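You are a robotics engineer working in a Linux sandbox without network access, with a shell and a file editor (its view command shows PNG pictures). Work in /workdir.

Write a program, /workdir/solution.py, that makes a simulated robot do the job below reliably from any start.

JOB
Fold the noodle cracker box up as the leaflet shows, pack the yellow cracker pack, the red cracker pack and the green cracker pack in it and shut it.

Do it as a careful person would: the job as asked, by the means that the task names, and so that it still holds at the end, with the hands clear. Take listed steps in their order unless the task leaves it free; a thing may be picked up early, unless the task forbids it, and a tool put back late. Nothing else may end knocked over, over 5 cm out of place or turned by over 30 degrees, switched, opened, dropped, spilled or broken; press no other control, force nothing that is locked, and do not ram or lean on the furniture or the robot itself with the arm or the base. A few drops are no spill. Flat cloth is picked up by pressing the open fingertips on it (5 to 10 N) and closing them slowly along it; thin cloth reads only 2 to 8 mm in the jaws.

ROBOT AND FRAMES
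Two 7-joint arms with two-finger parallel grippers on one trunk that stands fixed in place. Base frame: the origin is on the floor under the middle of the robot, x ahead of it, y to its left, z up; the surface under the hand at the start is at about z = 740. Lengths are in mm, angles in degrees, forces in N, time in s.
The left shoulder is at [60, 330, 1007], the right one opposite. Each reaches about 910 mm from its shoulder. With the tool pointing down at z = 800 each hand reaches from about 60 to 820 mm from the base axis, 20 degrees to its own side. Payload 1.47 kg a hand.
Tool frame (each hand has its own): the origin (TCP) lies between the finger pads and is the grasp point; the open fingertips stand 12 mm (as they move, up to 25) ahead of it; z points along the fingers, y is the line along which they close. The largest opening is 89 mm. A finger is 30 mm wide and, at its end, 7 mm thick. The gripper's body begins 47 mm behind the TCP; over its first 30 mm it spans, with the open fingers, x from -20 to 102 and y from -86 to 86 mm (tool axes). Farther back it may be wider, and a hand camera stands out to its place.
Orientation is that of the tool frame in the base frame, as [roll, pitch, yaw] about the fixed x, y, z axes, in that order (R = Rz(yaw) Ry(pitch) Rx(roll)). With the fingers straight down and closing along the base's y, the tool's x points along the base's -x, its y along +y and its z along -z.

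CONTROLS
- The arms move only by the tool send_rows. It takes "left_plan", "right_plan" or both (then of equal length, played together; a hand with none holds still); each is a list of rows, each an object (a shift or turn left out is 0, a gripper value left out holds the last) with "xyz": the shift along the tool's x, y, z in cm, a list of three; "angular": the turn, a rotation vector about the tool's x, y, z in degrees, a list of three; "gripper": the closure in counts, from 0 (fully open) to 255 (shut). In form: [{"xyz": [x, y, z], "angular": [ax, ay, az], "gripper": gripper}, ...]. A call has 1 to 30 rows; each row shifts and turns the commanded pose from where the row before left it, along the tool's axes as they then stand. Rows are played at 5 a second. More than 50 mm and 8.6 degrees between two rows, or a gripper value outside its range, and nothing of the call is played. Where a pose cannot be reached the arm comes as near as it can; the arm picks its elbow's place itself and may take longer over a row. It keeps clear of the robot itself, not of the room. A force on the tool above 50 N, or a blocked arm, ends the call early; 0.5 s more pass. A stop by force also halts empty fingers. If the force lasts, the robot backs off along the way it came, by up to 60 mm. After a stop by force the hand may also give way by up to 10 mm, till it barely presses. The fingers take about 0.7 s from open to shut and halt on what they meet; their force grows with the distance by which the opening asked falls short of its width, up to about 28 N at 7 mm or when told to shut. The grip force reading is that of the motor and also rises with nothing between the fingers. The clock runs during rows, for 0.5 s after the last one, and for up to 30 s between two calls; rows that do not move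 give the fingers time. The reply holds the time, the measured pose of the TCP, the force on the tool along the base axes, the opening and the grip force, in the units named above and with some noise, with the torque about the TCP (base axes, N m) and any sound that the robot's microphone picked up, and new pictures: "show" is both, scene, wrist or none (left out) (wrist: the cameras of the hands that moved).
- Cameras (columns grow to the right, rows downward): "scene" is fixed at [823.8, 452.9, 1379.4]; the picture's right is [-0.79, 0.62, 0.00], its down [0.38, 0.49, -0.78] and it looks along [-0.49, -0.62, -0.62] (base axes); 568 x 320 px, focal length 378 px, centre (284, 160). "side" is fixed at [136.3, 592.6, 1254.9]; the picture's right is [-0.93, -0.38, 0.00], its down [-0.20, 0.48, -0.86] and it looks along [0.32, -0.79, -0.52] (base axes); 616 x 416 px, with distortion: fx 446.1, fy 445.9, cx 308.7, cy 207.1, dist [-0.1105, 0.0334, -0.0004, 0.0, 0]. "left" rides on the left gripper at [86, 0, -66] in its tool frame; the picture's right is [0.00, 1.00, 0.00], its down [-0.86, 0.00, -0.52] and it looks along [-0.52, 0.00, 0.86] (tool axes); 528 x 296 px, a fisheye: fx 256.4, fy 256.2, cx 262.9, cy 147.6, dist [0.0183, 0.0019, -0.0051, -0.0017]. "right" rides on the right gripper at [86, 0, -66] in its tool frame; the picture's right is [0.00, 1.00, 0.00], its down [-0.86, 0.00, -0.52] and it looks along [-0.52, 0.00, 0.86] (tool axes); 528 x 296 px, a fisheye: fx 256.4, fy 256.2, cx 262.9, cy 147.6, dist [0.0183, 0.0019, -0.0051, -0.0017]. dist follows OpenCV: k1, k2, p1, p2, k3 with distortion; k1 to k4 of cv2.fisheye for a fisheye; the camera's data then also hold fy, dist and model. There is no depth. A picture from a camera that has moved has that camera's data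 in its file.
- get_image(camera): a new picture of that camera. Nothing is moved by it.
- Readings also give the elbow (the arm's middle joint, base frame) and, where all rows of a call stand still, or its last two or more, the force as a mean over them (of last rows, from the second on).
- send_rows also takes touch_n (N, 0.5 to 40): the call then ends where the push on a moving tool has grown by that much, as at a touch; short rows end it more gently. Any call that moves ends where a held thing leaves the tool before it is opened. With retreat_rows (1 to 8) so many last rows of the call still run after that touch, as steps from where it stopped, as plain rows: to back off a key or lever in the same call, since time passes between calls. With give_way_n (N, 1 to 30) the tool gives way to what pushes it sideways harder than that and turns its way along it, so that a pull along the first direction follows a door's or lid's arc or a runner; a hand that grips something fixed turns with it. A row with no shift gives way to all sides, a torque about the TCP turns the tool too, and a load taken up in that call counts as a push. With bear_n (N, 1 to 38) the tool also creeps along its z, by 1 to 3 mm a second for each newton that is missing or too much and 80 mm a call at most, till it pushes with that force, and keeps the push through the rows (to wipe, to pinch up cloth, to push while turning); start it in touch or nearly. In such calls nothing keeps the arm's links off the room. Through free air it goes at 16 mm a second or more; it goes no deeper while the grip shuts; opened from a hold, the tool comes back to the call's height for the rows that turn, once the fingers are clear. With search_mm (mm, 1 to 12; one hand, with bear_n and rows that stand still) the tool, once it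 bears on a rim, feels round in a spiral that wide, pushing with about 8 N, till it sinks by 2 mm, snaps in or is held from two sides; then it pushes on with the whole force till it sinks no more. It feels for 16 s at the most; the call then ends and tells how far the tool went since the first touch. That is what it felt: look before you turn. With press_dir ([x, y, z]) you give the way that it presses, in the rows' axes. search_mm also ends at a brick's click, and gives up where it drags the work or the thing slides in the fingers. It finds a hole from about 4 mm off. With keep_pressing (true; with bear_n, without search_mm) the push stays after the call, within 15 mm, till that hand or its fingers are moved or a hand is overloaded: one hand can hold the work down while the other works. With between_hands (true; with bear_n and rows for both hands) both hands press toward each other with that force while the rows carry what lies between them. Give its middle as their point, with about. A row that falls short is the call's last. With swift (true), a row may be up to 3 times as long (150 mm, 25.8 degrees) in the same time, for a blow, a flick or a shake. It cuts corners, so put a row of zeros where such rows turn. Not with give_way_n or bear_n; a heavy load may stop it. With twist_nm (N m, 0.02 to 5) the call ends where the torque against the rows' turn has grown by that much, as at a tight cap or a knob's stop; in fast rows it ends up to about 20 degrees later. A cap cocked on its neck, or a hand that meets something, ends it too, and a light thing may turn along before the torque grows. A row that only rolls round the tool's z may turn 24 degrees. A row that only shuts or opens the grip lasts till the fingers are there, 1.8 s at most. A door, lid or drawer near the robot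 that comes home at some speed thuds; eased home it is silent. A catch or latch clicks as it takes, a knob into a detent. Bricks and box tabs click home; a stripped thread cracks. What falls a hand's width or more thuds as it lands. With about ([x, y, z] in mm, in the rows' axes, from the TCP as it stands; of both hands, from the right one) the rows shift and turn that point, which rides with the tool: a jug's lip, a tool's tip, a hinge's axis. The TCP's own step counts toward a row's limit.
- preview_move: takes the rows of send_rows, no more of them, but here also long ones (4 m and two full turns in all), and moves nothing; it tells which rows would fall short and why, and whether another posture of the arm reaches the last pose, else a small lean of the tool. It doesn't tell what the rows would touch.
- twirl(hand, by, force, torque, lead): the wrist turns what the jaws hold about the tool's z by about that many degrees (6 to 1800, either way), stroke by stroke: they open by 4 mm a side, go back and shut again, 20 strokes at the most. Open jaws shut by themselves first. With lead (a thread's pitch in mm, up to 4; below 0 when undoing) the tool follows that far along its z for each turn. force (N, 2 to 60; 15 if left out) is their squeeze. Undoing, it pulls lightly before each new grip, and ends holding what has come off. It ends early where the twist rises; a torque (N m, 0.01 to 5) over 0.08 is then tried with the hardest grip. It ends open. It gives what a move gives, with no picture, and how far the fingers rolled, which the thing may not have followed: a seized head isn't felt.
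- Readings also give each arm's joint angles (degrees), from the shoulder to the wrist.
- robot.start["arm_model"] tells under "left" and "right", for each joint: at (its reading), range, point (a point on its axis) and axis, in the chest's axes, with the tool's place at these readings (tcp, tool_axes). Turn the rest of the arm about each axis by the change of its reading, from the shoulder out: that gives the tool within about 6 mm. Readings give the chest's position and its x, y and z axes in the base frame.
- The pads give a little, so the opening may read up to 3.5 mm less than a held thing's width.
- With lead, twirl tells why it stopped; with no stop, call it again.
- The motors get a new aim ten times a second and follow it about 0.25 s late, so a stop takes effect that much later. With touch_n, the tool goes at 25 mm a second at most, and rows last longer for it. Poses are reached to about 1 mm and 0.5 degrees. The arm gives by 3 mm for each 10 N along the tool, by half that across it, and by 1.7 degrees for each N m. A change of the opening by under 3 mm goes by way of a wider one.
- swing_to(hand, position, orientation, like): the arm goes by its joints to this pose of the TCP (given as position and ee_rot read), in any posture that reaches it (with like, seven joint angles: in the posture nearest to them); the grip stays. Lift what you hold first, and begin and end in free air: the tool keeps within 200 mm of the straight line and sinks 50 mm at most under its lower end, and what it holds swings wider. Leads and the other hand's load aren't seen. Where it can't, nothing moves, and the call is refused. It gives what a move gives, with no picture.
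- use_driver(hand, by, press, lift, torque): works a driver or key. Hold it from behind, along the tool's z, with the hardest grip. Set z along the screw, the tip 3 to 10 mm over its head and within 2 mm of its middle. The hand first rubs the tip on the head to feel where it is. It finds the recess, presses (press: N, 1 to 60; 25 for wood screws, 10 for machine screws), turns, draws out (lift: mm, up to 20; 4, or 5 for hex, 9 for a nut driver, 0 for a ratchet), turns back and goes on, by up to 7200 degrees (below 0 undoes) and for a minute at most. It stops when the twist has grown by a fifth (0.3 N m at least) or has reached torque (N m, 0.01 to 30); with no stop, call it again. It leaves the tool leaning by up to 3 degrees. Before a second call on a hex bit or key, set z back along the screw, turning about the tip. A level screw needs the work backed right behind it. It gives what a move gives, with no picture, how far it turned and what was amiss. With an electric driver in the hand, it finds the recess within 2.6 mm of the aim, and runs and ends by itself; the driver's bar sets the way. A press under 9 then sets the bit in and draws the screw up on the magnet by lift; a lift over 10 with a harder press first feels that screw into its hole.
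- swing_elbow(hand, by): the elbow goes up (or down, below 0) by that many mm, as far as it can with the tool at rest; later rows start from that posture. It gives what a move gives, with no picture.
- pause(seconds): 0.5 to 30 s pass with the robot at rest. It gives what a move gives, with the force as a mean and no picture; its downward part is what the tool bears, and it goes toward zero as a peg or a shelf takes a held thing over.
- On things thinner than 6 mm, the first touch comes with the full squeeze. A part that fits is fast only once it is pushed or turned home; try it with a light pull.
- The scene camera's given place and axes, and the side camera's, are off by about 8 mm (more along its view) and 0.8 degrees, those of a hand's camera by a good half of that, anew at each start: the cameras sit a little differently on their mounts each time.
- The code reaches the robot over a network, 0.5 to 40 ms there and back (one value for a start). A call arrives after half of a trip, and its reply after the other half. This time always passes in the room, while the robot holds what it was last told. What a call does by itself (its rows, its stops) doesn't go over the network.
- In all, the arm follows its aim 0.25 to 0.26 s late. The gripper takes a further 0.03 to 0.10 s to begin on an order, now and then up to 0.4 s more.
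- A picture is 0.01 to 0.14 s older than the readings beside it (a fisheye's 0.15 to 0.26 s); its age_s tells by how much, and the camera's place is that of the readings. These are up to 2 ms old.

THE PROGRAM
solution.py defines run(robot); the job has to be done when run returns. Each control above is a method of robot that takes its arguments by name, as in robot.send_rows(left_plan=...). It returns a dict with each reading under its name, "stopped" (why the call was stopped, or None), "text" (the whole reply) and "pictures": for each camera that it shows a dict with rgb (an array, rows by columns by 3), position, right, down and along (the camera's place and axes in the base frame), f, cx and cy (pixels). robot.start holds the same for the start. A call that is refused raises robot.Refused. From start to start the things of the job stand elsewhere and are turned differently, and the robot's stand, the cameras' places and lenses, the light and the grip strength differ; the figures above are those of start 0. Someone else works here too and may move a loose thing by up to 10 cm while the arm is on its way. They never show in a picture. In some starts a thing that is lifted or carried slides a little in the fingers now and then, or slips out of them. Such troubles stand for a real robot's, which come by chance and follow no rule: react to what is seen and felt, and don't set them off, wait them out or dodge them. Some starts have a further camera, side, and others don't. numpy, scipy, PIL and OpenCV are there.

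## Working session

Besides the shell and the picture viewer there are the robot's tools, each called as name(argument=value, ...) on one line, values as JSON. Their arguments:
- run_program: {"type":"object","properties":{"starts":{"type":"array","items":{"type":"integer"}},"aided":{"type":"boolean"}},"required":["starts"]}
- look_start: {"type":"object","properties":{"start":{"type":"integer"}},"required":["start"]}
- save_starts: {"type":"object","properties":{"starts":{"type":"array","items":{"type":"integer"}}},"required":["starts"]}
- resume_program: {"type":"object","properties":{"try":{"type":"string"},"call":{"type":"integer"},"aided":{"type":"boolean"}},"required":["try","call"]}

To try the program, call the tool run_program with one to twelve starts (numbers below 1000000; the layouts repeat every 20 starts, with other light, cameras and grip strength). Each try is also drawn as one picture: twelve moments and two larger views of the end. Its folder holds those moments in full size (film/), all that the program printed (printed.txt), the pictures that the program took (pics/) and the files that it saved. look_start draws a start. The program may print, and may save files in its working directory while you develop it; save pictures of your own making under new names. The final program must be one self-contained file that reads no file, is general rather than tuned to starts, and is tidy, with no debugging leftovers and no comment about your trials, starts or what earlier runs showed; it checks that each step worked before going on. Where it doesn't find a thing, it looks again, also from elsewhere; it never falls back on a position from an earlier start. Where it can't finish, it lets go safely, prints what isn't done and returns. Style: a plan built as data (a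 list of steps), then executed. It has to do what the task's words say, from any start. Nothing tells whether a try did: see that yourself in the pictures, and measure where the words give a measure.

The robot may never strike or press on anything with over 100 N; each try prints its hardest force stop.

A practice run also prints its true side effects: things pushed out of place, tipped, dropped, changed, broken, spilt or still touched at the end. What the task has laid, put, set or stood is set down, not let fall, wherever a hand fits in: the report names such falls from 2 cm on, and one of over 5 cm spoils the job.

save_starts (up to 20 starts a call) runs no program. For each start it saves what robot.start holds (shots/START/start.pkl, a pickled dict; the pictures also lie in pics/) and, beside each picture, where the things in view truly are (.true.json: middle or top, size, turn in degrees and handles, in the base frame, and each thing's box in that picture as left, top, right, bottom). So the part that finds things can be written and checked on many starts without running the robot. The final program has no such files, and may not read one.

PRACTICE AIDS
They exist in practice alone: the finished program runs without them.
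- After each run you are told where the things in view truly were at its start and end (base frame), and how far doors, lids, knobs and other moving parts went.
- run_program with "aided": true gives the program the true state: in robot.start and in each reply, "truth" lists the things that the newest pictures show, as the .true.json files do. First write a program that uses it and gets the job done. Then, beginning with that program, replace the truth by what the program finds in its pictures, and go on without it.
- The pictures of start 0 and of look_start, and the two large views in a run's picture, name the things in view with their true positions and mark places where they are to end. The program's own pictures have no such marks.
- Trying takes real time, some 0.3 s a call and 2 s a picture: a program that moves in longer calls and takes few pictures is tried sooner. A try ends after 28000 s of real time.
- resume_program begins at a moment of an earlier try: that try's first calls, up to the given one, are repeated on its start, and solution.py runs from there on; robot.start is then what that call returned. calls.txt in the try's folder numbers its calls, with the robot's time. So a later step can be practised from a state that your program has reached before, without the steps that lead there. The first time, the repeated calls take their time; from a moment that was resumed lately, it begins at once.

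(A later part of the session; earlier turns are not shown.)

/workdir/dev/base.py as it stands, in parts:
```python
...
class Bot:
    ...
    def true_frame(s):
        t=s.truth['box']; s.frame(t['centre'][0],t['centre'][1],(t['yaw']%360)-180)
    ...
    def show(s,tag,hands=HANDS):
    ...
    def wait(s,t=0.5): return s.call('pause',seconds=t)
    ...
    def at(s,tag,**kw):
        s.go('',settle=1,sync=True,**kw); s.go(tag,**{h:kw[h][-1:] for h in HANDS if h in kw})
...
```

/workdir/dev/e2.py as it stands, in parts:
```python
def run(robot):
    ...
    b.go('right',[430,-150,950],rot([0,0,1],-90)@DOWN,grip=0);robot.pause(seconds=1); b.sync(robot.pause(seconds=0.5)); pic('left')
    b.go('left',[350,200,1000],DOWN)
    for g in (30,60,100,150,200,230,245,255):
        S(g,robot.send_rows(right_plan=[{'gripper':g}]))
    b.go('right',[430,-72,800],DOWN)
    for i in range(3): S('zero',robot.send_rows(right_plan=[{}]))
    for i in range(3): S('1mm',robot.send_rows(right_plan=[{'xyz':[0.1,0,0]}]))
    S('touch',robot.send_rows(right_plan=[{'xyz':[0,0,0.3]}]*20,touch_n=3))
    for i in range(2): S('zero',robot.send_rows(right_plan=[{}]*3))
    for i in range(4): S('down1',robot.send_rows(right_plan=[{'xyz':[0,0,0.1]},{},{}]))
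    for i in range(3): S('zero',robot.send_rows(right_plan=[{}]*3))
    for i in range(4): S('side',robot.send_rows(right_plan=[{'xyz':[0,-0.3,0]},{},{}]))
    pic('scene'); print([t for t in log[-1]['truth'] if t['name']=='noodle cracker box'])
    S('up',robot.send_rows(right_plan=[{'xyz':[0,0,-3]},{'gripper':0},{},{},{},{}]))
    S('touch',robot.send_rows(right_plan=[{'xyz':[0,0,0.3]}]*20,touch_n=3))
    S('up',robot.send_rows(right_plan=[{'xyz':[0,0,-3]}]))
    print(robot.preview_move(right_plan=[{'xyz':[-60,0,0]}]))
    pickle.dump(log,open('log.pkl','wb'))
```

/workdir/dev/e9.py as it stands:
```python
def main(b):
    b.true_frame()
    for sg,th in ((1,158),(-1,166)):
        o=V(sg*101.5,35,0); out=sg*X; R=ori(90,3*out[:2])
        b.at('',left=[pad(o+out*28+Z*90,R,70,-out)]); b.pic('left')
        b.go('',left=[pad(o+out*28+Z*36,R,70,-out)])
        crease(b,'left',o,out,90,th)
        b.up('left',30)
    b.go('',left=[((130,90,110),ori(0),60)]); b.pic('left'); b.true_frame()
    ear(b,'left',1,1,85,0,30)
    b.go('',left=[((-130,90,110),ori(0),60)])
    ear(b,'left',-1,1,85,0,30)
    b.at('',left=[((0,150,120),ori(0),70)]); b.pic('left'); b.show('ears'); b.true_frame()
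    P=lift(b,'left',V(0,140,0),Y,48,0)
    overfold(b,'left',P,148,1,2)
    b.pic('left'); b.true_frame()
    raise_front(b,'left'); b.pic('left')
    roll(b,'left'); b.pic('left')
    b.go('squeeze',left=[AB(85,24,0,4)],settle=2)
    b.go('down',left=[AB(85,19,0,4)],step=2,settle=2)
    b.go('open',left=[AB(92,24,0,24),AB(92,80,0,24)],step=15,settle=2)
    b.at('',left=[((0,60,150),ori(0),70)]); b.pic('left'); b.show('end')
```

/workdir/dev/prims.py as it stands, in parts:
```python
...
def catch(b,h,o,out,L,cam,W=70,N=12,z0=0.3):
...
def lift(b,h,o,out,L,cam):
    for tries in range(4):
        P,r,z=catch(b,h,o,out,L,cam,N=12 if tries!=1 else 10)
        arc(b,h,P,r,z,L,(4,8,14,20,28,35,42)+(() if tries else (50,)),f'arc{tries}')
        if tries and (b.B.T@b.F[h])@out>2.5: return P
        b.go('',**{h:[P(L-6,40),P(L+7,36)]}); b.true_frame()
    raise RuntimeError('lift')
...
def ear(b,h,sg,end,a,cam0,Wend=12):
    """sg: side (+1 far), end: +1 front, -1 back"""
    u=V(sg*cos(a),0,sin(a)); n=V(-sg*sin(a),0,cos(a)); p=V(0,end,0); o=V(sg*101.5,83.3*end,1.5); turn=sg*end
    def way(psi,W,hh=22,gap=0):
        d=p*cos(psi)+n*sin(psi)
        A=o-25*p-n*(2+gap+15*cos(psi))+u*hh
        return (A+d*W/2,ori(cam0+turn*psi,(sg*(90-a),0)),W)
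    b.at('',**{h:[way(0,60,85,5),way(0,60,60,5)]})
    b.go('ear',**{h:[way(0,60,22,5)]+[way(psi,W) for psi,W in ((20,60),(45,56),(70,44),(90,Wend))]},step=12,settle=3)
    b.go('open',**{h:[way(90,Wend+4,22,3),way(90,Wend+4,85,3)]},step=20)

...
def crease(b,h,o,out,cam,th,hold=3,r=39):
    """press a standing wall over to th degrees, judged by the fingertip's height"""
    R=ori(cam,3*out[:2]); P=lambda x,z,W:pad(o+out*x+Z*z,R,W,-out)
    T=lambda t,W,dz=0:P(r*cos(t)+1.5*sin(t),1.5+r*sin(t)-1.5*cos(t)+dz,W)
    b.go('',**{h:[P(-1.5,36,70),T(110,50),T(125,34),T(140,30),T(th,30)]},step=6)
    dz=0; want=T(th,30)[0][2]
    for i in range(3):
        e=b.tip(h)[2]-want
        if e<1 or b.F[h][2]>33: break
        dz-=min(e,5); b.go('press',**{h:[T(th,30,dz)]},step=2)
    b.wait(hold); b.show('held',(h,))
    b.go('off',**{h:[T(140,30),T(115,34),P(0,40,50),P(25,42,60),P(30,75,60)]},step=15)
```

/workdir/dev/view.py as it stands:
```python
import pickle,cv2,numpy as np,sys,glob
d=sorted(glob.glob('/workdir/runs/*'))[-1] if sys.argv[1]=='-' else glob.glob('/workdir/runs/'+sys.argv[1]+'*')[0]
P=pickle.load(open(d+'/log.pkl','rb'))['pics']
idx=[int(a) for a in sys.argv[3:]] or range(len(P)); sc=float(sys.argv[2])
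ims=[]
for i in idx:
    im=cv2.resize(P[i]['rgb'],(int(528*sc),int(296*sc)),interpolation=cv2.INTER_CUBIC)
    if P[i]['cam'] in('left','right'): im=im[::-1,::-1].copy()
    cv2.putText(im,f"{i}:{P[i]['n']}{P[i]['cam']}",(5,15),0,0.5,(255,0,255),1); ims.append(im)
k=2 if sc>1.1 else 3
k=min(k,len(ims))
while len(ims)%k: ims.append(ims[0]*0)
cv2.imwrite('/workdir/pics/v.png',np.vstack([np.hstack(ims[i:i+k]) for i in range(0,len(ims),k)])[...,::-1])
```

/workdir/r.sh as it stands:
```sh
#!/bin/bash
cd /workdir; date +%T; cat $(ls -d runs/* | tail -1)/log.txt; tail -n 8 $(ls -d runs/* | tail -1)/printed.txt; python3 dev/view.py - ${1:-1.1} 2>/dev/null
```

resume_program(try="018_start1", call=84, aided=true)

```text
start 1: the program ran to its end; ended at 231 s after 79 calls; force stops 1, the hardest at 50 N; side effects: gift box is still touched; picture: runs/021_start1/film.png
truly, at the start (base frame, mm): noodle cracker box middle [388.0, -211.0, 741.0], turned -177.0 degrees; yellow cracker pack middle [407.0, 53.0, 750.0], turned 23.0 degrees; noodle cracker box inside top [388.0, -213.0, 743.0], turned -177.0 degrees; red cracker pack middle [385.0, 191.0, 750.0], turned -15.0 degrees; green cracker pack middle [566.0, 61.0, 750.0], turned -132.0 degrees; bamboo slat middle [405.0, 292.0, 756.0], turned 0.0 degrees; dowel cap middle [550.0, 330.0, 749.0], turned 90.0 degrees; bamboo slat middle [405.0, 346.0, 756.0], turned 0.0 degrees; dowel cap middle [605.0, 330.0, 749.0], turned 90.0 degrees; dowel cap middle [550.0, 385.0, 749.0], turned 90.0 degrees; bamboo slat middle [405.0, 400.0, 756.0], turned 0.0 degrees; dowel cap middle [605.0, 385.0, 749.0], turned 90.0 degrees; bamboo slat middle [405.0, 454.0, 756.0], turned 0.0 degrees; noodle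 cracker box front wall middle [382.0, -101.0, 741.0], turned to -0.0 degrees (shut 90.0, open 0.0); noodle cracker box left side middle [513.0, -205.0, 741.0], turned to 0.0 degrees (shut 90.0, open 0.0); noodle cracker box wall top middle [380.0, -73.0, 741.0], turned to -0.0 degrees (shut 90.0, open 0.0)
truly, at the end (base frame, mm): noodle cracker box middle [425.0, -315.0, 741.0], turned -174.0 degrees; yellow cracker pack middle [407.0, 53.0, 750.0], turned 23.0 degrees; noodle cracker box inside top [426.0, -317.0, 743.0], turned -174.0 degrees; red cracker pack middle [385.0, 191.0, 750.0], turned -15.0 degrees; green cracker pack middle [566.0, 61.0, 750.0], turned -132.0 degrees; noodle cracker box inner wall middle [407.0, -151.0, 742.0], turned to 0.4 degrees (shut 90.0, open 0.0); noodle cracker box wall top middle [410.0, -178.0, 742.0], turned to 0.1 degrees (shut 90.0, open 0.0); noodle cracker box front wall middle [413.0, -205.0, 742.0], turned to 0.1 degrees (shut 90.0, open 0.0); noodle cracker box right side middle [322.0, -327.0, 765.0], turned to 82.8 degrees (shut 90.0, open 0.0); noodle cracker box left side middle [526.0, -304.0, 766.0], turned to 91.0 degrees (shut 90.0, open 0.0); noodle cracker box left front ear middle [516.0, -192.0, 766.0], turned to -5.7 degrees (shut 90.0, open 0.0); noodle cracker box back wall middle [438.0, -425.0, 741.0], turned to 0.0 degrees (shut 90.0, open 0.0); noodle cracker box right front ear middle [293.0, -222.0, 763.0], turned to -35.4 degrees (shut 90.0, open 0.0); noodle cracker box right back ear middle [315.0, -431.0, 763.0], turned to -42.5 degrees (shut 90.0, open 0.0); noodle cracker box left back ear middle [553.0, -407.0, 766.0], turned to -35.5 degrees (shut 90.0, open 0.0); noodle cracker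 box lid middle [449.0, -530.0, 741.0], turned to -0.0 degrees (shut 90.0, open 0.0)
truly, parts that move: noodle cracker box front wall turns from 90 (shut) to 0 (open) degrees: -0 at the start, -0 to 1.5 on the way, 0.1 at the end; noodle cracker box left side turns from 90 (shut) to 0 (open) degrees: 0 at the start, 0 to 158.4 on the way, 91 at the end; noodle cracker box wall top turns from 90 (shut) to 0 (open) degrees: -0 at the start, -0.4 to 0.6 on the way, 0.1 at the end; noodle cracker box back wall turns from 90 (shut) to 0 (open) degrees: 0.2 at the start, 0 to 0.2 on the way, 0 at the end; noodle cracker box left back ear turns from 90 (shut) to 0 (open) degrees: 0.2 at the start, -70.3 to 0.2 on the way, -35.5 at the end; noodle cracker box left front ear turns from 90 (shut) to 0 (open) degrees: 0 at the start, -70.4 to 0 on the way, -5.7 at the end; noodle cracker box right back ear turns from 90 (shut) to 0 (open) degrees: 0 at the start, -78.4 to 0 on the way, -42.5 at the end; noodle cracker box right side turns from 90 (shut) to 0 (open) degrees: 73.5 at the start, 73.5 to 160.9 on the way, 82.8 at the end
```

```bash
/workdir/r.sh | grep -v -e ' low ' -e ' push '
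```

```text
07:15:15
  6  130s press    L[57.9 34.1 24.5] F[ 4.1  3.6 11.8] w31 box[ 1.  -0.1  1. ]-0/0 RS=74 LS=144 LFE=-20 LBE=-20
  7  131s press    L[59.6 34.  20.8] F[ 6.8  3.3 12.7] w31 box[ 1.  -0.1  1. ]-0/0 RS=74 LS=148 LFE=-30 LBE=-29
  8  132s press    L[59.9 34.2 18.5] F[ 7.4  2.4 13.1] w32 box[ 1.  -0.1  1. ]-0/0 RS=74 LS=150 LFE=-40 LBE=-40
  9  135s held     L[55.8 34.1 14.8] F[ 4.5  2.1 10. ] w31 box[ 0.9 -1.1  1. ]-0/0 RS=74 LS=158 LFE=-70 LBE=-70
 10  138s off      L[102.5  35.1  77.1] F[-0.8 -0.  -0.6] w60 box[ 0.9 -1.1  1. ]-0/0 RS=74 LS=91 LFE=-36 LBE=-36
 17  146s press    L[-49.9  35.6  18.4] F[-5.4  9.  18. ] w31 box[ 0.9 -1.1  1. ]-0/0 RS=155 LS=91 RFE=-55 LFE=-36 RBE=-55 LBE=-36
 18  147s press    L[-51.5  35.2  13.4] F[-8.3 11.8 20. ] w32 box[ 1.9 -1.2  1. ]-0/0 RS=161 LS=91 RFE=-78 LFE=-36 RBE=-78 LBE=-36
 19  151s held     L[-53.2  34.8  12.5] F[-9.   9.3 18.7] w32 box[ 1.9 -1.2  1. ]-0/0 RS=161 LS=91 RFE=-78 LFE?-36 RBE=-78 LBE=-36
 20  154s off      L[-100.9   36.7   75.9] F[-0.9  0.3  0.1] w60 box[ 1.9 -1.2  1. ]-0/0 RS=93 LS=91 RFE=-42 LFE?-36 RBE=-42 LBE=-36
 26  162s ear      L[109.7  90.3  38.6] F[ 0.7  0.4 -0.2] w64 box[ 2.5 -4.3  1. ]-2/0 RS=93 LS=94 RFE?-42 LFE=-5 IW=1 RBE=-42 LBE=-36 STOP:row 11 (left hand): the force on t
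 27  165s open     L[97.5 57.4 90.1] F[ 0.3 -0.4  0.5] w34 box[ 2.5 -4.3  1. ]-2/0 RS=93 LS=92 RFE?-42 LFE=-5 IW=1 RBE=-42 LBE=-36
 31  175s ear      L[-90.6  58.8  24.2] F[ 0.1  0.2 -0.1] w30 box[ 19.7 -28.6   1. ]-1/0 RS=83 LS=91 RFE=-35 LFE=-6 IW=1 RBE=-43 LBE=-36
 32  176s open     L[-97.3  58.2  86.8] F[-0.3  1.   0.2] w34 box[ 19.7 -28.6   1. ]-1/0 RS=83 LS=91 RFE=-35 LFE=-6 IW=1 RBE=-43 LBE=-36
 35  180s ears     L[ -0.2 149.8 120.3] F[-0.1  0.1 -0.3] w71 R[ 15.7 -63.    5.5] F[0.  0.1 4.1] w0 box[ 19.7 -28.6   1. ]-1/0 RS=83 LS=91 RFE=-35 LFE=-6 IW=1 RBE=-43 LBE=-36
 45  193s arc0     L[  0.2 113.4  43.2] F[-0.4  0.3  0.5] w71 box[  0.8 -21.2   1. ]-0/0 RS=83 LS=91 RFE=-35 LFE=-6 RBE=-43 LBE=-36
 56  205s arc1     L[ -0.6 117.7  39.1] F[0.7 0.1 0.3] w70 box[0. 0. 1.]-0/0 RS=83 LS=91 RFE=-35 LFE=-6 RBE=-43 LBE=-36
 67  218s arc2     L[  0.  118.6  39.2] F[0.5 0.2 0.2] w70 box[  0.9 -20.2   1. ]-0/0 RS=83 LS=91 RFE=-35 LFE=-6 RBE=-42 LBE=-36
 78  230s arc3     L[ -0.1 118.5  38.8] F[ 0.8 -0.2  0. ] w70 box[ -0.2 -21.1   1. ]-0/0 RS=83 LS=91 RFE=-35 LFE=-6 RBE=-42 LBE=-36
FAILED lift
```

```bash
cd /workdir && python3 - <<'EOF'
s=open('dev/prims.py').read()
s=s.replace("b.at('',**{h:[way(0,60,85,5),way(0,60,60,5)]})","b.at('',**{h:[way(-50,58,85,5),way(-50,58,60,5)]})")
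s=s.replace("[way(0,60,22,5)]+[way(psi,W) for psi,W in ((20,60),","[way(-50,58,22,5),way(-25,56,22,3)]+[way(psi,W) for psi,W in ((0,57),(20,58),")
s=s.replace("way(90,Wend+4,22,3),way(90,Wend+4,85,3)","way(90,Wend+4,40,1),way(90,Wend+4,85,1)")
s=s.replace("    for i in range(3):\n        e=b.tip","    for i in range(2):\n        e=b.tip")
s=s.replace("        P,r,z=catch(b,h,o,out,L,cam,N=12 if","        if not any('pressing' in k for k in b.last): raise RuntimeError('hold lost')\n        P,r,z=catch(b,h,o,out,L,cam,N=12 if")
open('dev/prims.py','w').write(s)
s=open('dev/e9.py').read().replace("((1,158),(-1,166))","((1,155),(-1,155))").replace("crease(b,'left',o,out,90,th)","crease(b,'left',o,out,90,th,5)").replace("b.show('ears'); b.true_frame()","b.wait(); b.show('ears'); b.true_frame()")
open('dev/e9.py','w').write(s)
EOF
cat dev/base.py dev/prims.py dev/e9.py > solution.py
```

```text
(no output)
```

resume_program(try="018_start1", call=84, aided=true)

```text
start 1: the program ran to its end; ended at 252 s after 79 calls; force stops 0; side effects: gift box is still touched; picture: runs/022_start1/film.png
truly, at the start (base frame, mm): noodle cracker box middle [388.0, -211.0, 741.0], turned -177.0 degrees; yellow cracker pack middle [407.0, 53.0, 750.0], turned 23.0 degrees; noodle cracker box inside top [388.0, -213.0, 743.0], turned -177.0 degrees; red cracker pack middle [385.0, 191.0, 750.0], turned -15.0 degrees; green cracker pack middle [566.0, 61.0, 750.0], turned -132.0 degrees; bamboo slat middle [405.0, 292.0, 756.0], turned 0.0 degrees; dowel cap middle [550.0, 330.0, 749.0], turned 90.0 degrees; bamboo slat middle [405.0, 346.0, 756.0], turned 0.0 degrees; dowel cap middle [605.0, 330.0, 749.0], turned 90.0 degrees; dowel cap middle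 [550.0, 385.0, 749.0], turned 90.0 degrees; bamboo slat middle [405.0, 400.0, 756.0], turned 0.0 degrees; dowel cap middle [605.0, 385.0, 749.0], turned 90.0 degrees; bamboo slat middle [405.0, 454.0, 756.0], turned 0.0 degrees; noodle cracker box front wall middle [382.0, -101.0, 741.0], turned to -0.0 degrees (shut 90.0, open 0.0); noodle cracker box left side middle [513.0, -205.0, 741.0], turned to 0.0 degrees (shut 90.0, open 0.0); noodle cracker box wall top middle [380.0, -73.0, 741.0], turned to -0.0 degrees (shut 90.0, open 0.0)
truly, at the end (base frame, mm): noodle cracker box middle [396.0, -228.0, 741.0], turned -174.0 degrees; yellow cracker pack middle [407.0, 53.0, 750.0], turned 23.0 degrees; noodle cracker box inside top [396.0, -230.0, 743.0], turned -174.0 degrees; red cracker pack middle [385.0, 191.0, 750.0], turned -15.0 degrees; green cracker pack middle [566.0, 61.0, 750.0], turned -132.0 degrees; noodle cracker box back wall middle [408.0, -338.0, 742.0], turned to 0.4 degrees (shut 90.0, open 0.0); noodle cracker box left back ear middle [517.0, -324.0, 765.0], turned to -16.9 degrees (shut 90.0, open 0.0); noodle cracker box left side middle [498.0, -217.0, 766.0], turned to 87.6 degrees (shut 90.0, open 0.0); noodle cracker box inner wall middle [385.0, -134.0, 797.0], turned to 31.9 degrees (shut 90.0, open 0.0); noodle cracker box right side middle [295.0, -239.0, 766.0], turned to 90.2 degrees (shut 90.0, open 0.0); noodle cracker box right back ear middle [291.0, -345.0, 765.0], turned to -35.3 degrees (shut 90.0, open 0.0); noodle cracker box wall top middle [383.0, -113.0, 781.0], turned to 66.4 degrees (shut 90.0, open 0.0); noodle cracker box front wall middle [385.0, -126.0, 760.0], turned to 49.9 degrees (shut 90.0, open 0.0);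 noodle cracker box lid middle [419.0, -443.0, 742.0], turned to -0.4 degrees (shut 90.0, open 0.0); noodle cracker box left front ear middle [459.0, -135.0, 767.0], turned to 85.2 degrees (shut 90.0, open 0.0); noodle cracker box right front ear middle [315.0, -152.0, 765.0], turned to 87.4 degrees (shut 90.0, open 0.0)
truly, parts that move: noodle cracker box front wall turns from 90 (shut) to 0 (open) degrees: -0 at the start, -0.1 to 89.2 on the way, 49.9 at the end; noodle cracker box left side turns from 90 (shut) to 0 (open) degrees: 0 at the start, 0 to 149.8 on the way, 87.6 at the end; noodle cracker box wall top turns from 90 (shut) to 0 (open) degrees: -0 at the start, -0 to 126 on the way, 66.4 at the end; noodle cracker box back wall turns from 90 (shut) to 0 (open) degrees: 0.2 at the start, 0.2 to 3.1 on the way, 0.4 at the end; noodle cracker box left back ear turns from 90 (shut) to 0 (open) degrees: 0.2 at the start, -39.9 to 0.2 on the way, -16.9 at the end; noodle cracker box left front ear turns from 90 (shut) to 0 (open) degrees: 0 at the start, -40 to 145.9 on the way, 85.2 at the end; noodle cracker box right back ear turns from 90 (shut) to 0 (open) degrees: 0 at the start, -68 to 0 on the way, -35.3 at the end; noodle cracker box right side turns from 90 (shut) to 0 (open) degrees: 73.5 at the start, 73.5 to 157.6 on the way, 90.2 at the end
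```

```bash
/workdir/r.sh | grep -v -e ' low ' -e ' push '
```

```text
07:21:29
  6  130s press    L[57.3 33.7 25.3] F[ 3.2  2.8 11.4] w31 box[ 1.  -0.1  1. ]-0/0 RS=74 LS=143 LFE=-17 LBE=-17
  7  131s press    L[58.9 33.7 22.3] F[ 5.3  1.9 11.8] w32 box[ 1.  -0.1  1. ]-0/0 RS=74 LS=146 LFE=-25 LBE=-25
  8  137s held     L[57.1 33.6 20.3] F[ 4.8  2.  11.7] w32 box[ 0.9 -1.1  1. ]-0/0 RS=74 LS=150 LFE=-40 LBE=-40
  9  139s off      L[102.7  35.3  77. ] F[ 0.1 -0.4 -0.8] w60 box[ 0.9 -1.1  1. ]-0/0 RS=74 LS=88 LFE=-17 LBE=-17
 16  148s press    L[-53.8  34.5  23.7] F[-5.3  6.8 14.9] w31 box[ 0.9 -1.1  1. ]-0/0 RS=146 LS=88 RFE=-24 LFE=-17 RBE=-24 LBE=-17
 17  148s press    L[-53.8  34.5  21.3] F[-5.6  8.6 15.9] w31 box[ 0.9 -1.1  1. ]-0/0 RS=149 LS=88 RFE=-35 LFE=-17 RBE=-35 LBE=-17
 18  154s held     L[-52.3  34.1  16.3] F[-3.   3.6 10. ] w30 box[ 0.9 -1.1  1. ]-0/0 RS=158 LS=88 RFE=-68 LFE=-17 RBE=-68 LBE=-17
 19  156s off      L[-102.4   35.    76. ] F[-0.4 -0.1 -0.7] w60 box[ 0.9 -1.1  1. ]-0/0 RS=92 LS=88 RFE=-35 LFE?-17 RBE=-35 LBE=-17
 25  170s ear      L[90.6 58.2 24.7] F[0.4 0.4 0. ] w30 box[ 1.  -0.1  1. ]-0/0 RS=92 LS=85 RFE?-35 LFE=146 RBE=-35 LBE=-17
 26  172s open     L[94.9 57.7 88.1] F[-0.9  0.2 -0.7] w34 box[ 1.  -0.1  1. ]-0/0 RS=92 LS=83 RFE?-35 LFE=78 RBE=-35 LBE=-17
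 30  186s ear      L[-90.5  56.7  25.7] F[ 0.4  0.2 -0. ] w30 box[ 1.  -0.1  1. ]-0/0 RS=86 LS=83 RFE=149 LFE=78 RBE=-35 LBE=-17
 31  187s open     L[-95.1  58.5  89.1] F[ 0.4  0.6 -0.2] w34 box[ 1.  -0.1  1. ]-0/0 RS=82 LS=83 RFE=78 LFE=78 RBE=-35 LBE=-17
 35  192s ears     L[ -0.3 149.8 120.9] F[ 0.4 -0.1  0.2] w70 R[ 16.6 -58.3   5. ] F[-1.9  0.5 23.3] w0 box[ 1.  -0.1  1. ]-0/0 RS=82 LS=83 RFE=78 LFE=78 RBE=-35 LBE=-17
    (held-thing stop, going on)
 43  204s arc0     L[  1.  131.8  42.4] F[-1.9  8.4  3.2] w72 box[ 0.7 -2.1  1. ]-1/0 RS=82 LS=83 RFE=78 LFE=78 FW=3 WT=33 IW=15 RBE=-35 LBE=-17
 52  215s arc1     L[  0.8 136.9  33.2] F[-0.2  6.5  1.9] w71 box[0. 0. 1.]-0/0 RS=82 LS=83 RFE=78 LFE=78 FW=6 WT=29 IW=11 RBE=-35 LBE=-17
 53  216s up       L[  0.5 108.5  36.9] F[1.1 2.6 1.3] w70 box[0. 0. 1.]-0/0 RS=82 LS=83 RFE=78 LFE=78 FW=5 WT=64 IW=12 RBE=-35 LBE=-17
 54  219s over     L[ 0.2 80.6 24. ] F[-0.6  2.4  4.2] w70 box[0. 0. 1.]-0/0 RS=82 LS=83 RFE=81 LFE=81 WT=126 IW=10 RBE=-35 LBE=-17
 55  220s off      L[  0.1 138.3  75.5] F[ 1.2  1.4 -0.4] w70 box[0. 0. 1.]-0/0 RS=82 LS=83 RFE=78 LFE=78 FW=1 WT=65 IW=2 RBE=-35 LBE=-17
 59  225s pinch    L[  1.  136.8  22.1] F[ 0.5 -5.8  0.1] w3 box[1.1 0.9 1. ]-0/0 RS=82 LS=83 RFE=78 LFE=78 FW=2 WT=80 IW=8 RBE=-35 LBE=-17
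 60  228s pull     L[  0.9 111.1  65.4] F[ 0.9  4.1 -1.1] w3 box[0.1 1.  6. ]-0/3 RS=85 LS=85 RFE=83 LFE=82 FW=47 WT=62 IW=-1 RBE=-35 LBE=-17 BW=3
 61  230s let go   L[  0.9 130.7  48.2] F[-0.4  0.2 -0.2] w69 box[0.1 1.  1. ]-0/0 RS=85 LS=85 RFE=78 LFE=78 FW=20 WT=66 IW=2 RBE=-35 LBE=-17
 62  232s behind   L[  0.5 110.6  19.6] F[-0.4 -1.2 -0.2] w69 box[0.1 1.  1. ]-0/0 RS=85 LS=85 RFE=78 LFE=78 FW=20 WT=66 IW=2 RBE=-35 LBE=-17
 63  235s up       L[ 1.2 55.1 41.5] F[-0.5  3.5  2.2] w71 box[1.1 0.9 1. ]-0/0 RS=83 LS=82 RFE=94 LFE=94 FW=88 WT=61 IW=2 RBE=-35 LBE=-17
 65  237s lean     L[ 1.5 69.8 65.6] F[-0.6  3.3 -0.7] w73 box[1.1 0.9 2. ]-0/0 RS=83 LS=82 RFE=88 LFE=88 FW=83 WT=61 IW=2 RBE=-35 LBE=-17
 66  238s roll     L[ 1.2 76.5 56.8] F[ 1.   2.  -1.6] w51 box[1.1 0.9 2. ]-0/0 RS=83 LS=82 RFE=88 LFE=88 FW=83 WT=61 IW=2 RBE=-35 LBE=-17
 67  240s roll     L[ 0.6 75.8 47.8] F[1.2 1.2 0. ] w39 box[1.1 0.9 1. ]-0/0 RS=86 LS=86 RFE=90 LFE=90 FW=84 WT=77 IW=4 RBE=-35 LBE=-17
    (held-thing stop, going on)
 69  243s roll     L[ 0.3 75.5 40.1] F[-0.3 -0.5  3.9] w32 box[1.1 0.9 1. ]-0/0 RS=90 LS=90 RFE=89 LFE=90 FW=87 WT=96 IW=6 RBE=-35 LBE=-17
 70  244s roll     L[ 0.5 78.9 35.3] F[-3.7  5.4 10. ] w22 box[1.1 0.9 1. ]-0/0 RS=90 LS=90 RFE=90 LFE=90 FW=88 WT=98 IW=35 RBE=-35 LBE=-17
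 71  245s roll     L[ 0.7 80.2 33.9] F[-3.7  8.4 15.9] w19 box[1.1 0.9 1. ]-0/0 RS=90 LS=90 RFE=90 LFE=90 FW=89 WT=98 IW=46 RBE=-35 LBE=-17
 72  245s roll     L[ 0.7 81.4 31.7] F[-3.   5.1 14.5] w16 box[1.1 0.9 1. ]-0/0 RS=90 LS=90 RFE=90 LFE=90 FW=89 WT=98 IW=61 RBE=-35 LBE=-17
 74  246s squeeze  L[ 0.8 81.4 31.7] F[-2.7  5.6 14.6] w16 box[1.1 0.9 1. ]-0/0 RS=90 LS=90 RFE=90 LFE=90 FW=89 WT=98 IW=61 RBE=-35 LBE=-17
 75  248s down     L[ 0.8 81.3 31.6] F[-4.4 10.9 24. ] w16 box[1.1 0.9 1. ]-0/0 RS=90 LS=90 RFE=90 LFE=90 FW=89 WT=97 IW=61 RBE=-35 LBE=-17
 76  250s open     L[ 0.6 79.1 79. ] F[0.2 0.1 0.2] w24 box[1.1 0.9 1. ]-0/0 RS=90 LS=88 RFE=87 LFE=85 FW=50 WT=66 IW=32 RBE=-35 LBE=-17
 79  252s end      L[  0.6  60.1 150.4] F[0.3 0.6 0. ] w69 R[ 16.9 -57.1   5. ] F[-2.3 -1.7 25.9] w0 box[1.1 0.9 1. ]-0/0 RS=90 LS=88 RFE=87 LFE=85 FW=50 WT=66 IW=32 RBE=-35 LBE=-17
```

```bash
cd /workdir && ls -la . dev && cat dev/base.py
```

```text
.:
total 52
drwxr-xr-x  7 agent agent  4096 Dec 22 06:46 .
drwxr-xr-x 22 root  root   4096 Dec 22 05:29 ..
drwxr-xr-x  2 agent agent  4096 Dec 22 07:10 dev
drwxr-xr-x  2 agent agent  4096 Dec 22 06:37 pics
-rwxr-xr-x  1 agent agent   167 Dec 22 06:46 r.sh
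drwxr-xr-x 23 agent agent  4096 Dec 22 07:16 runs
drwxr-xr-x 22 agent agent  4096 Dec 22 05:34 shots
-rw-r--r--  1 agent agent 15116 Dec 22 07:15 solution.py
drwxr-xr-x  3 agent agent  4096 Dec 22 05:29 start0

dev:
total 84
drwxr-xr-x 2 agent agent 4096 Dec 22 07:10 .
drwxr-xr-x 7 agent agent 4096 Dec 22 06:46 ..
-rw-r--r-- 1 agent agent 9843 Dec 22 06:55 base.py
-rw-r--r-- 1 agent agent 1059 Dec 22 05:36 cam.py
-rw-r--r-- 1 agent agent  986 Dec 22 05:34 e1.py
-rw-r--r-- 1 agent agent 2009 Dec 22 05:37 e2.py
-rw-r--r-- 1 agent agent  676 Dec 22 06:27 e3.py
-rw-r--r-- 1 agent agent 1381 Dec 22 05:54 e4.py
-rw-r--r-- 1 agent agent 1568 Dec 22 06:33 e5.py
-rw-r--r-- 1 agent agent  924 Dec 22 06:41 e6.py
-rw-r--r-- 1 agent agent  686 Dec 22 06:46 e7.py
-rw-r--r-- 1 agent agent  673 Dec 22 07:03 e8.py
-rw-r--r-- 1 agent agent 1024 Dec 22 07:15 e9.py
-rw-r--r-- 1 agent agent  618 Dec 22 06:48 h.py
-rw-r--r-- 1 agent agent 1919 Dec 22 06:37 maps.py
-rw-r--r-- 1 agent agent  683 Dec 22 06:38 maps2.py
-rw-r--r-- 1 agent agent 4249 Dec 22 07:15 prims.py
-rw-r--r-- 1 agent agent  729 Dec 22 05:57 view.py
import numpy as np, cv2, json, pickle, os, re
from scipy.spatial.transform import Rotation as Rot
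np.set_printoptions(suppress=True, precision=1, linewidth=200)
HANDS=('left','right')
def V(*a): return np.array(a,float)
def unit(v): v=np.asarray(v,float); return v/np.linalg.norm(v)
def Rrpy(r): return Rot.from_euler('xyz', r, degrees=True).as_matrix()
def rpy(R): return [float(v) for v in Rot.from_matrix(R).as_euler('xyz', degrees=True)]
def rot(axis, deg): return Rot.from_rotvec(unit(axis)*np.radians(deg)).as_matrix()
def RZ(d): return rot([0,0,1],d)
def rv(R): return Rot.from_matrix(R).as_rotvec()
def Rv(v): return Rot.from_rotvec(v).as_matrix()
def sin(d): return np.sin(np.radians(d))
def cos(d): return np.cos(np.radians(d))
FLIP=np.diag([1.,-1,-1])   # fingers down, camera toward +x
def ori(cam, lean=(0,0)):
    """camera azimuth; lean = direction*degrees in which the hand's body leans"""
    return Rv(np.radians([-lean[1],lean[0],0]))@RZ(cam)@FLIP
def split(R):
    u=-R[:,2]; h=np.hypot(u[0],u[1]); a=np.degrees(np.arctan2(h,u[2]))
    lean=u[:2]/max(h,1e-9)*a
    x=Rv(np.radians([-lean[1],lean[0],0])).T@R[:,0]
    return np.degrees(np.arctan2(x[1],x[0])),lean
def tipz(w): return 24.6-54.4+np.sqrt(55**2-(w/2-8.5)**2)
def counts(w): return int(np.clip(round((88.7-w)/0.348),0,255))
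LOG=open('log.txt','a')
def say(*a): print(*a,file=LOG,flush=True)
SH={'left':V(60,330),'right':V(60,-330)}
NAMES=['right side','left side','right front ear','left front ear','front wall','wall top','inner wall','right back ear','left back ear','back wall','lid','right lid wing','left lid wing','lid flap']
SHORT=['RS','LS','RFE','LFE','FW','WT','IW','RBE','LBE','BW','LID','RW','LW','FL']
KNOWN=('stopped','text','clock','chest position','chest axes','truth','pictures','arm_model','taken')
class Kin:
    def __init__(s,m,chest):
        s.at=V(*m['at']); s.pt=np.array(m['point'])+chest; s.ax=np.array(m['axis']); s.rng=np.array(m['range'])
        s.tcp=V(*m['tcp'])+chest; s.R=np.array(m['tool_axes']).T
    def fk(s,q):
        R=np.eye(3); t=np.zeros(3); pts=[]; axs=[]
        for p,a,d in zip(s.pt,s.ax,q-s.at):
            pts.append(R@p+t); axs.append(R@a); Q=rot(a,d); t=t+R@(p-Q@p); R=R@Q
        return R@s.tcp+t,R@s.R,np.array(pts),np.array(axs)
    def ik(s,p,R,j3=0,q=None):
        if q is None:
            q=V(0,10,j3,110,0,70,0); d=(p-R[:,2]*247-s.pt[0]); q[0]=np.degrees(np.arctan2(d[1],d[0]))*np.sign(s.ax[0][2])-j3
            R0=s.fk(q)[1]; q[6]=((split(R)[0]-split(R0)[0]+180)%360-180)*np.sign(s.ax[6][2])
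        q=q.copy()
        for i in range(60):
            t,Rq,pts,axs=s.fk(q); e=np.r_[p-t,rv(R@Rq.T)*300]
            if np.linalg.norm(e)<0.05: break
            J=np.hstack([np.cross(axs,t-pts),axs*300]).T; J[:,2]=0
            dq=np.degrees(J.T@np.linalg.solve(J@J.T+100*np.eye(6),e)); q+=dq*min(1,15/abs(dq).max())
            q[6]=(q[6]+180)%360-180; q[:6]=np.clip(q[:6],s.rng[:6,0],s.rng[:6,1])
        return q,float(np.linalg.norm(e))
class Bot:
    def __init__(s, robot):
        s.r=robot; s.n=0; s.both=False; s.truth={}; s.pics=[]; s.hist=[]
        s.o=V(0,0,740); s.B=np.eye(3); s.w={}
        s.take(robot.start)
        st=robot.start if 'arm_model' in robot.start else pickle.load(open('/workdir/shots/2/start.pkl','rb'))
        s.kin={h:Kin(st['arm_model'][h],V(*st['chest position'])) for h in HANDS}
        s.cp={h:s.p[h].copy() for h in HANDS}; s.cR={h:s.R[h].copy() for h in HANDS}
        s.cw={h:s.w[h] for h in HANDS}
    def take(s, rep):
        for t in rep.get('truth',[]): s.truth[t['name'].replace('noodle cracker ','').replace('box ','')]=t
        s.fresh={t['name'].replace('noodle cracker ','').replace('box ','') for t in rep.get('truth',[])}
        if 'left_position' not in rep: return
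        s.last=rep
        s.p={h:V(*rep[h+'_position']) for h in HANDS}
        s.R={h:Rrpy(rep[h+'_ee_rot']) for h in HANDS}
        s.w={h:rep[h+'_grip_width'] for h in HANDS}
        s.F={h:V(*rep.get(h+'_mean force',rep[h+'_wrist_force'])) for h in HANDS}
    def frame(s,x,y,a): s.o=V(x,y,740); s.B=RZ(a)
    def true_frame(s):
        t=s.truth['box']; s.frame(t['centre'][0],t['centre'][1],(t['yaw']%360)-180)
    def tip(s,h): return s.B.T@(s.p[h]+s.R[h][:,2]*tipz(s.w[h])-s.o)
    def ctip(s,h): return s.B.T@(s.cp[h]+s.cR[h][:,2]*tipz(s.cw[h])-s.o)
    def ang(s,n): return s.truth.get(n,{}).get('now')
    def show(s,tag,hands=HANDS):
        t=s.truth.get('box'); line=f"{s.n:3d} {s.last.get('clock',0):4.0f}s {tag:8s}"
        for h in hands: line+=f" {h[0].upper()}{s.tip(h)} F{s.B.T@s.F[h]} w{s.w[h]:.0f}"
        if t: line+=f" box{s.B.T@(V(*t['centre'])-s.o)}{(t['yaw']%360)-180-np.degrees(rv(s.B)[2]):.0f}/{t['tilt']}"
        line+=' '+' '.join(f"{k}{'=' if n in s.fresh else '?'}{s.ang(n):.0f}" for n,k in zip(NAMES,SHORT) if abs(s.ang(n) or 0)>0.6)
        for k in s.last:
            if 'out of reach' in k or 'short' in k: line+=' REACH:'+str(s.last[k])[:60]
        if s.last.get('stopped'): line+=' STOP:'+s.last['stopped'][11:45]
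        for k in s.last:
            if 'sound' in k or 'hear' in k or k not in KNOWN and k.split('_')[0] not in HANDS and 'allow' not in k and 'stop' not in k and 'reach' not in k: line+=f' {k}:{s.last[k]}'
        say(line)
    def call(s,name,**kw):
        rep=getattr(s.r,name)(**kw); s.n+=1; s.take(rep); s.hist.append({k:v for k,v in rep.items() if k!='pictures'}); return rep
    def pic(s,cam):
        rep=s.call('get_image',camera=cam); p=rep['pictures'][cam]; s.pics.append(dict(p,n=s.n,cam=cam,truth=rep.get('truth'))); return p
    def wait(s,t=0.5): return s.call('pause',seconds=t)
    def world(s,way):
        """way: tip (box frame), R (box frame), width"""
        t,R,w=way; R=s.B@R
        return s.o+s.B@V(*t)-R[:,2]*tipz(w),R,w
    def cur(s,h): return (s.ctip(h),s.B.T@s.cR[h],s.cw[h])
    def azim(s,h,p,R):
        c,lean=split(R); d=(p-R[:,2]*247)[:2]-SH[h]; d=np.degrees(np.arctan2(d[1],d[0]))
        return (c-d+180)%360-180+d,lean
    def swing(s,h,way,j3=0):
        p,R,w=s.world(way); q,err=s.kin[h].ik(p,R,j3)
        if abs(w-s.cw[h])>1: s.call('send_rows',**{h+'_plan':[{'gripper':counts(w) if w>0 else 255}]}); s.cw[h]=w
        s.call('swing_to',hand=h,position=[float(v) for v in p],orientation=rpy(R),like=[float(v) for v in q])
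        s.cp[h],s.cR[h]=p,R; s.show('swing',(h,)); say('    q',V(*s.last[h+'_joint angles']),'want',q,round(err,1))
    def dense(s,h,ways,step,astep):
        out=[]; p0,R0,w0=s.cp[h],s.cR[h],s.cw[h]
        for way in ways:
            p1,R1,w1=s.world(way)
            big=np.linalg.norm(rv(R0.T@R1))>0.9
            c0,l0=s.azim(h,p0,R0); c1,l1=s.azim(h,p1,R1)
            if not big: c1=c0+(c1-c0+180)%360-180
            a=abs(c1-c0)+np.linalg.norm(l1-l0) if big else np.degrees(np.linalg.norm(rv(R0.T@R1)))*1.05
            n=max(1,int(np.ceil(max(np.linalg.norm(p1-p0)/step,a/astep)-1e-6)))
            t0=p0+R0[:,2]*tipz(w0); t1=p1+R1[:,2]*tipz(w1)
            seg=[]
            for i in range(1,n+1):
                u=i/n; R=ori(c0+(c1-c0)*u,l0+(l1-l0)*u); w=w0+(w1-w0)*u
                seg.append((t0+(t1-t0)*u-R[:,2]*tipz(w),R,w))
            out.append(seg); p0,R0,w0=p1,R1,w1
        return out
    def go(s,tag='',left=None,right=None,step=40,astep=8,settle=0,sync=False,**kw):
        plans={h:w for h,w in (('left',left),('right',right)) if w is not None}
        poses={h:sum(s.dense(h,w,step,astep),[]) for h,w in plans.items()}
        n=max(len(p) for p in poses.values())+settle
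        for h in poses: poses[h]+=[poses[h][-1]]*(n-len(poses[h]))
        k=0; again=0
        while k<n:
            args={}
            for h in poses:
                p0,R0,w0=s.cp[h],s.cR[h],s.cw[h]; rows=[]
                for p,R,w in poses[h][k:k+30]:
                    row={'xyz':[float(v) for v in R0.T@(p-p0)/10],'angular':[float(v) for v in np.degrees(rv(R0.T@R))]}
                    if abs(w-w0)>1e-6: row['gripper']=counts(w) if w>0 else 255
                    rows.append(row); p0,R0,w0=p,R,w
                args[h+'_plan']=rows
            rep=s.call('send_rows',**args,**kw); done=min(n,k+30)
            if rep['stopped']:
                m=re.search(r'row (\d+)',rep['stopped']); done=k+(int(m.group(1)) if m else 1)
            for h in poses:
                s.cp[h],s.cR[h],s.cw[h]=poses[h][min(done,n)-1]
                if rep['stopped']: s.cp[h],s.cR[h]=s.p[h].copy(),s.R[h].copy()
            k=done
            if rep['stopped']:
                if 'held thing' in rep['stopped'] and again<4: again+=1; k=done-1; say('    (held-thing stop, going on)')
                else: break
        if sync:
            for h in poses: s.cp[h],s.cR[h]=s.p[h].copy(),s.R[h].copy()
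        if tag: s.show(tag,tuple(poses) if not s.both else HANDS)
        return rep
    def at(s,tag,**kw):
        s.go('',settle=1,sync=True,**kw); s.go(tag,**{h:kw[h][-1:] for h in HANDS if h in kw})
    def hold(s,h,pt,R,N=24,w=0):
        low=14.5*abs(R[2,0])+(w/2+5)*abs(R[2,1])
        s.at('',**{h:[(V(*pt)+V(0,0,low+25),R,w),(V(*pt)+V(0,0,low+5),R,w)]})
        d=s.p[h][:2]-SH[h]; d=-s.cR[h].T@V(*unit(d),0)*N*0.14/10/5
        s.call('send_rows',**{h+'_plan':[{}]*2+[{'xyz':[float(v) for v in d]}]*5+[{}]*3},bear_n=N,keep_pressing=True,press_dir=[float(v) for v in -R[2]])
        s.cp[h],s.cR[h]=s.p[h].copy(),s.R[h].copy(); s.show('hold',(h,))
    def up(s,h,dz,**kw):
        t,R,w=s.cur(h); return s.go('',**{h:[(t+V(0,0,dz),R,w)]},sync=True,**kw)
    def save(s): pickle.dump({'pics':s.pics,'hist':s.hist},open('log.pkl','wb'))
def pad(pt,R,w,toward):
    """way whose finger with its pad facing `toward` has its tip's pad edge at pt"""
    y=R[:,1]*np.sign(R[:,1]@V(*toward)); return (V(*pt)+y*w/2,R,w)
def run(robot):
    b=Bot(robot)
    try: main(b)
    except RuntimeError as e: say('FAILED',e)
    finally: b.save()
```

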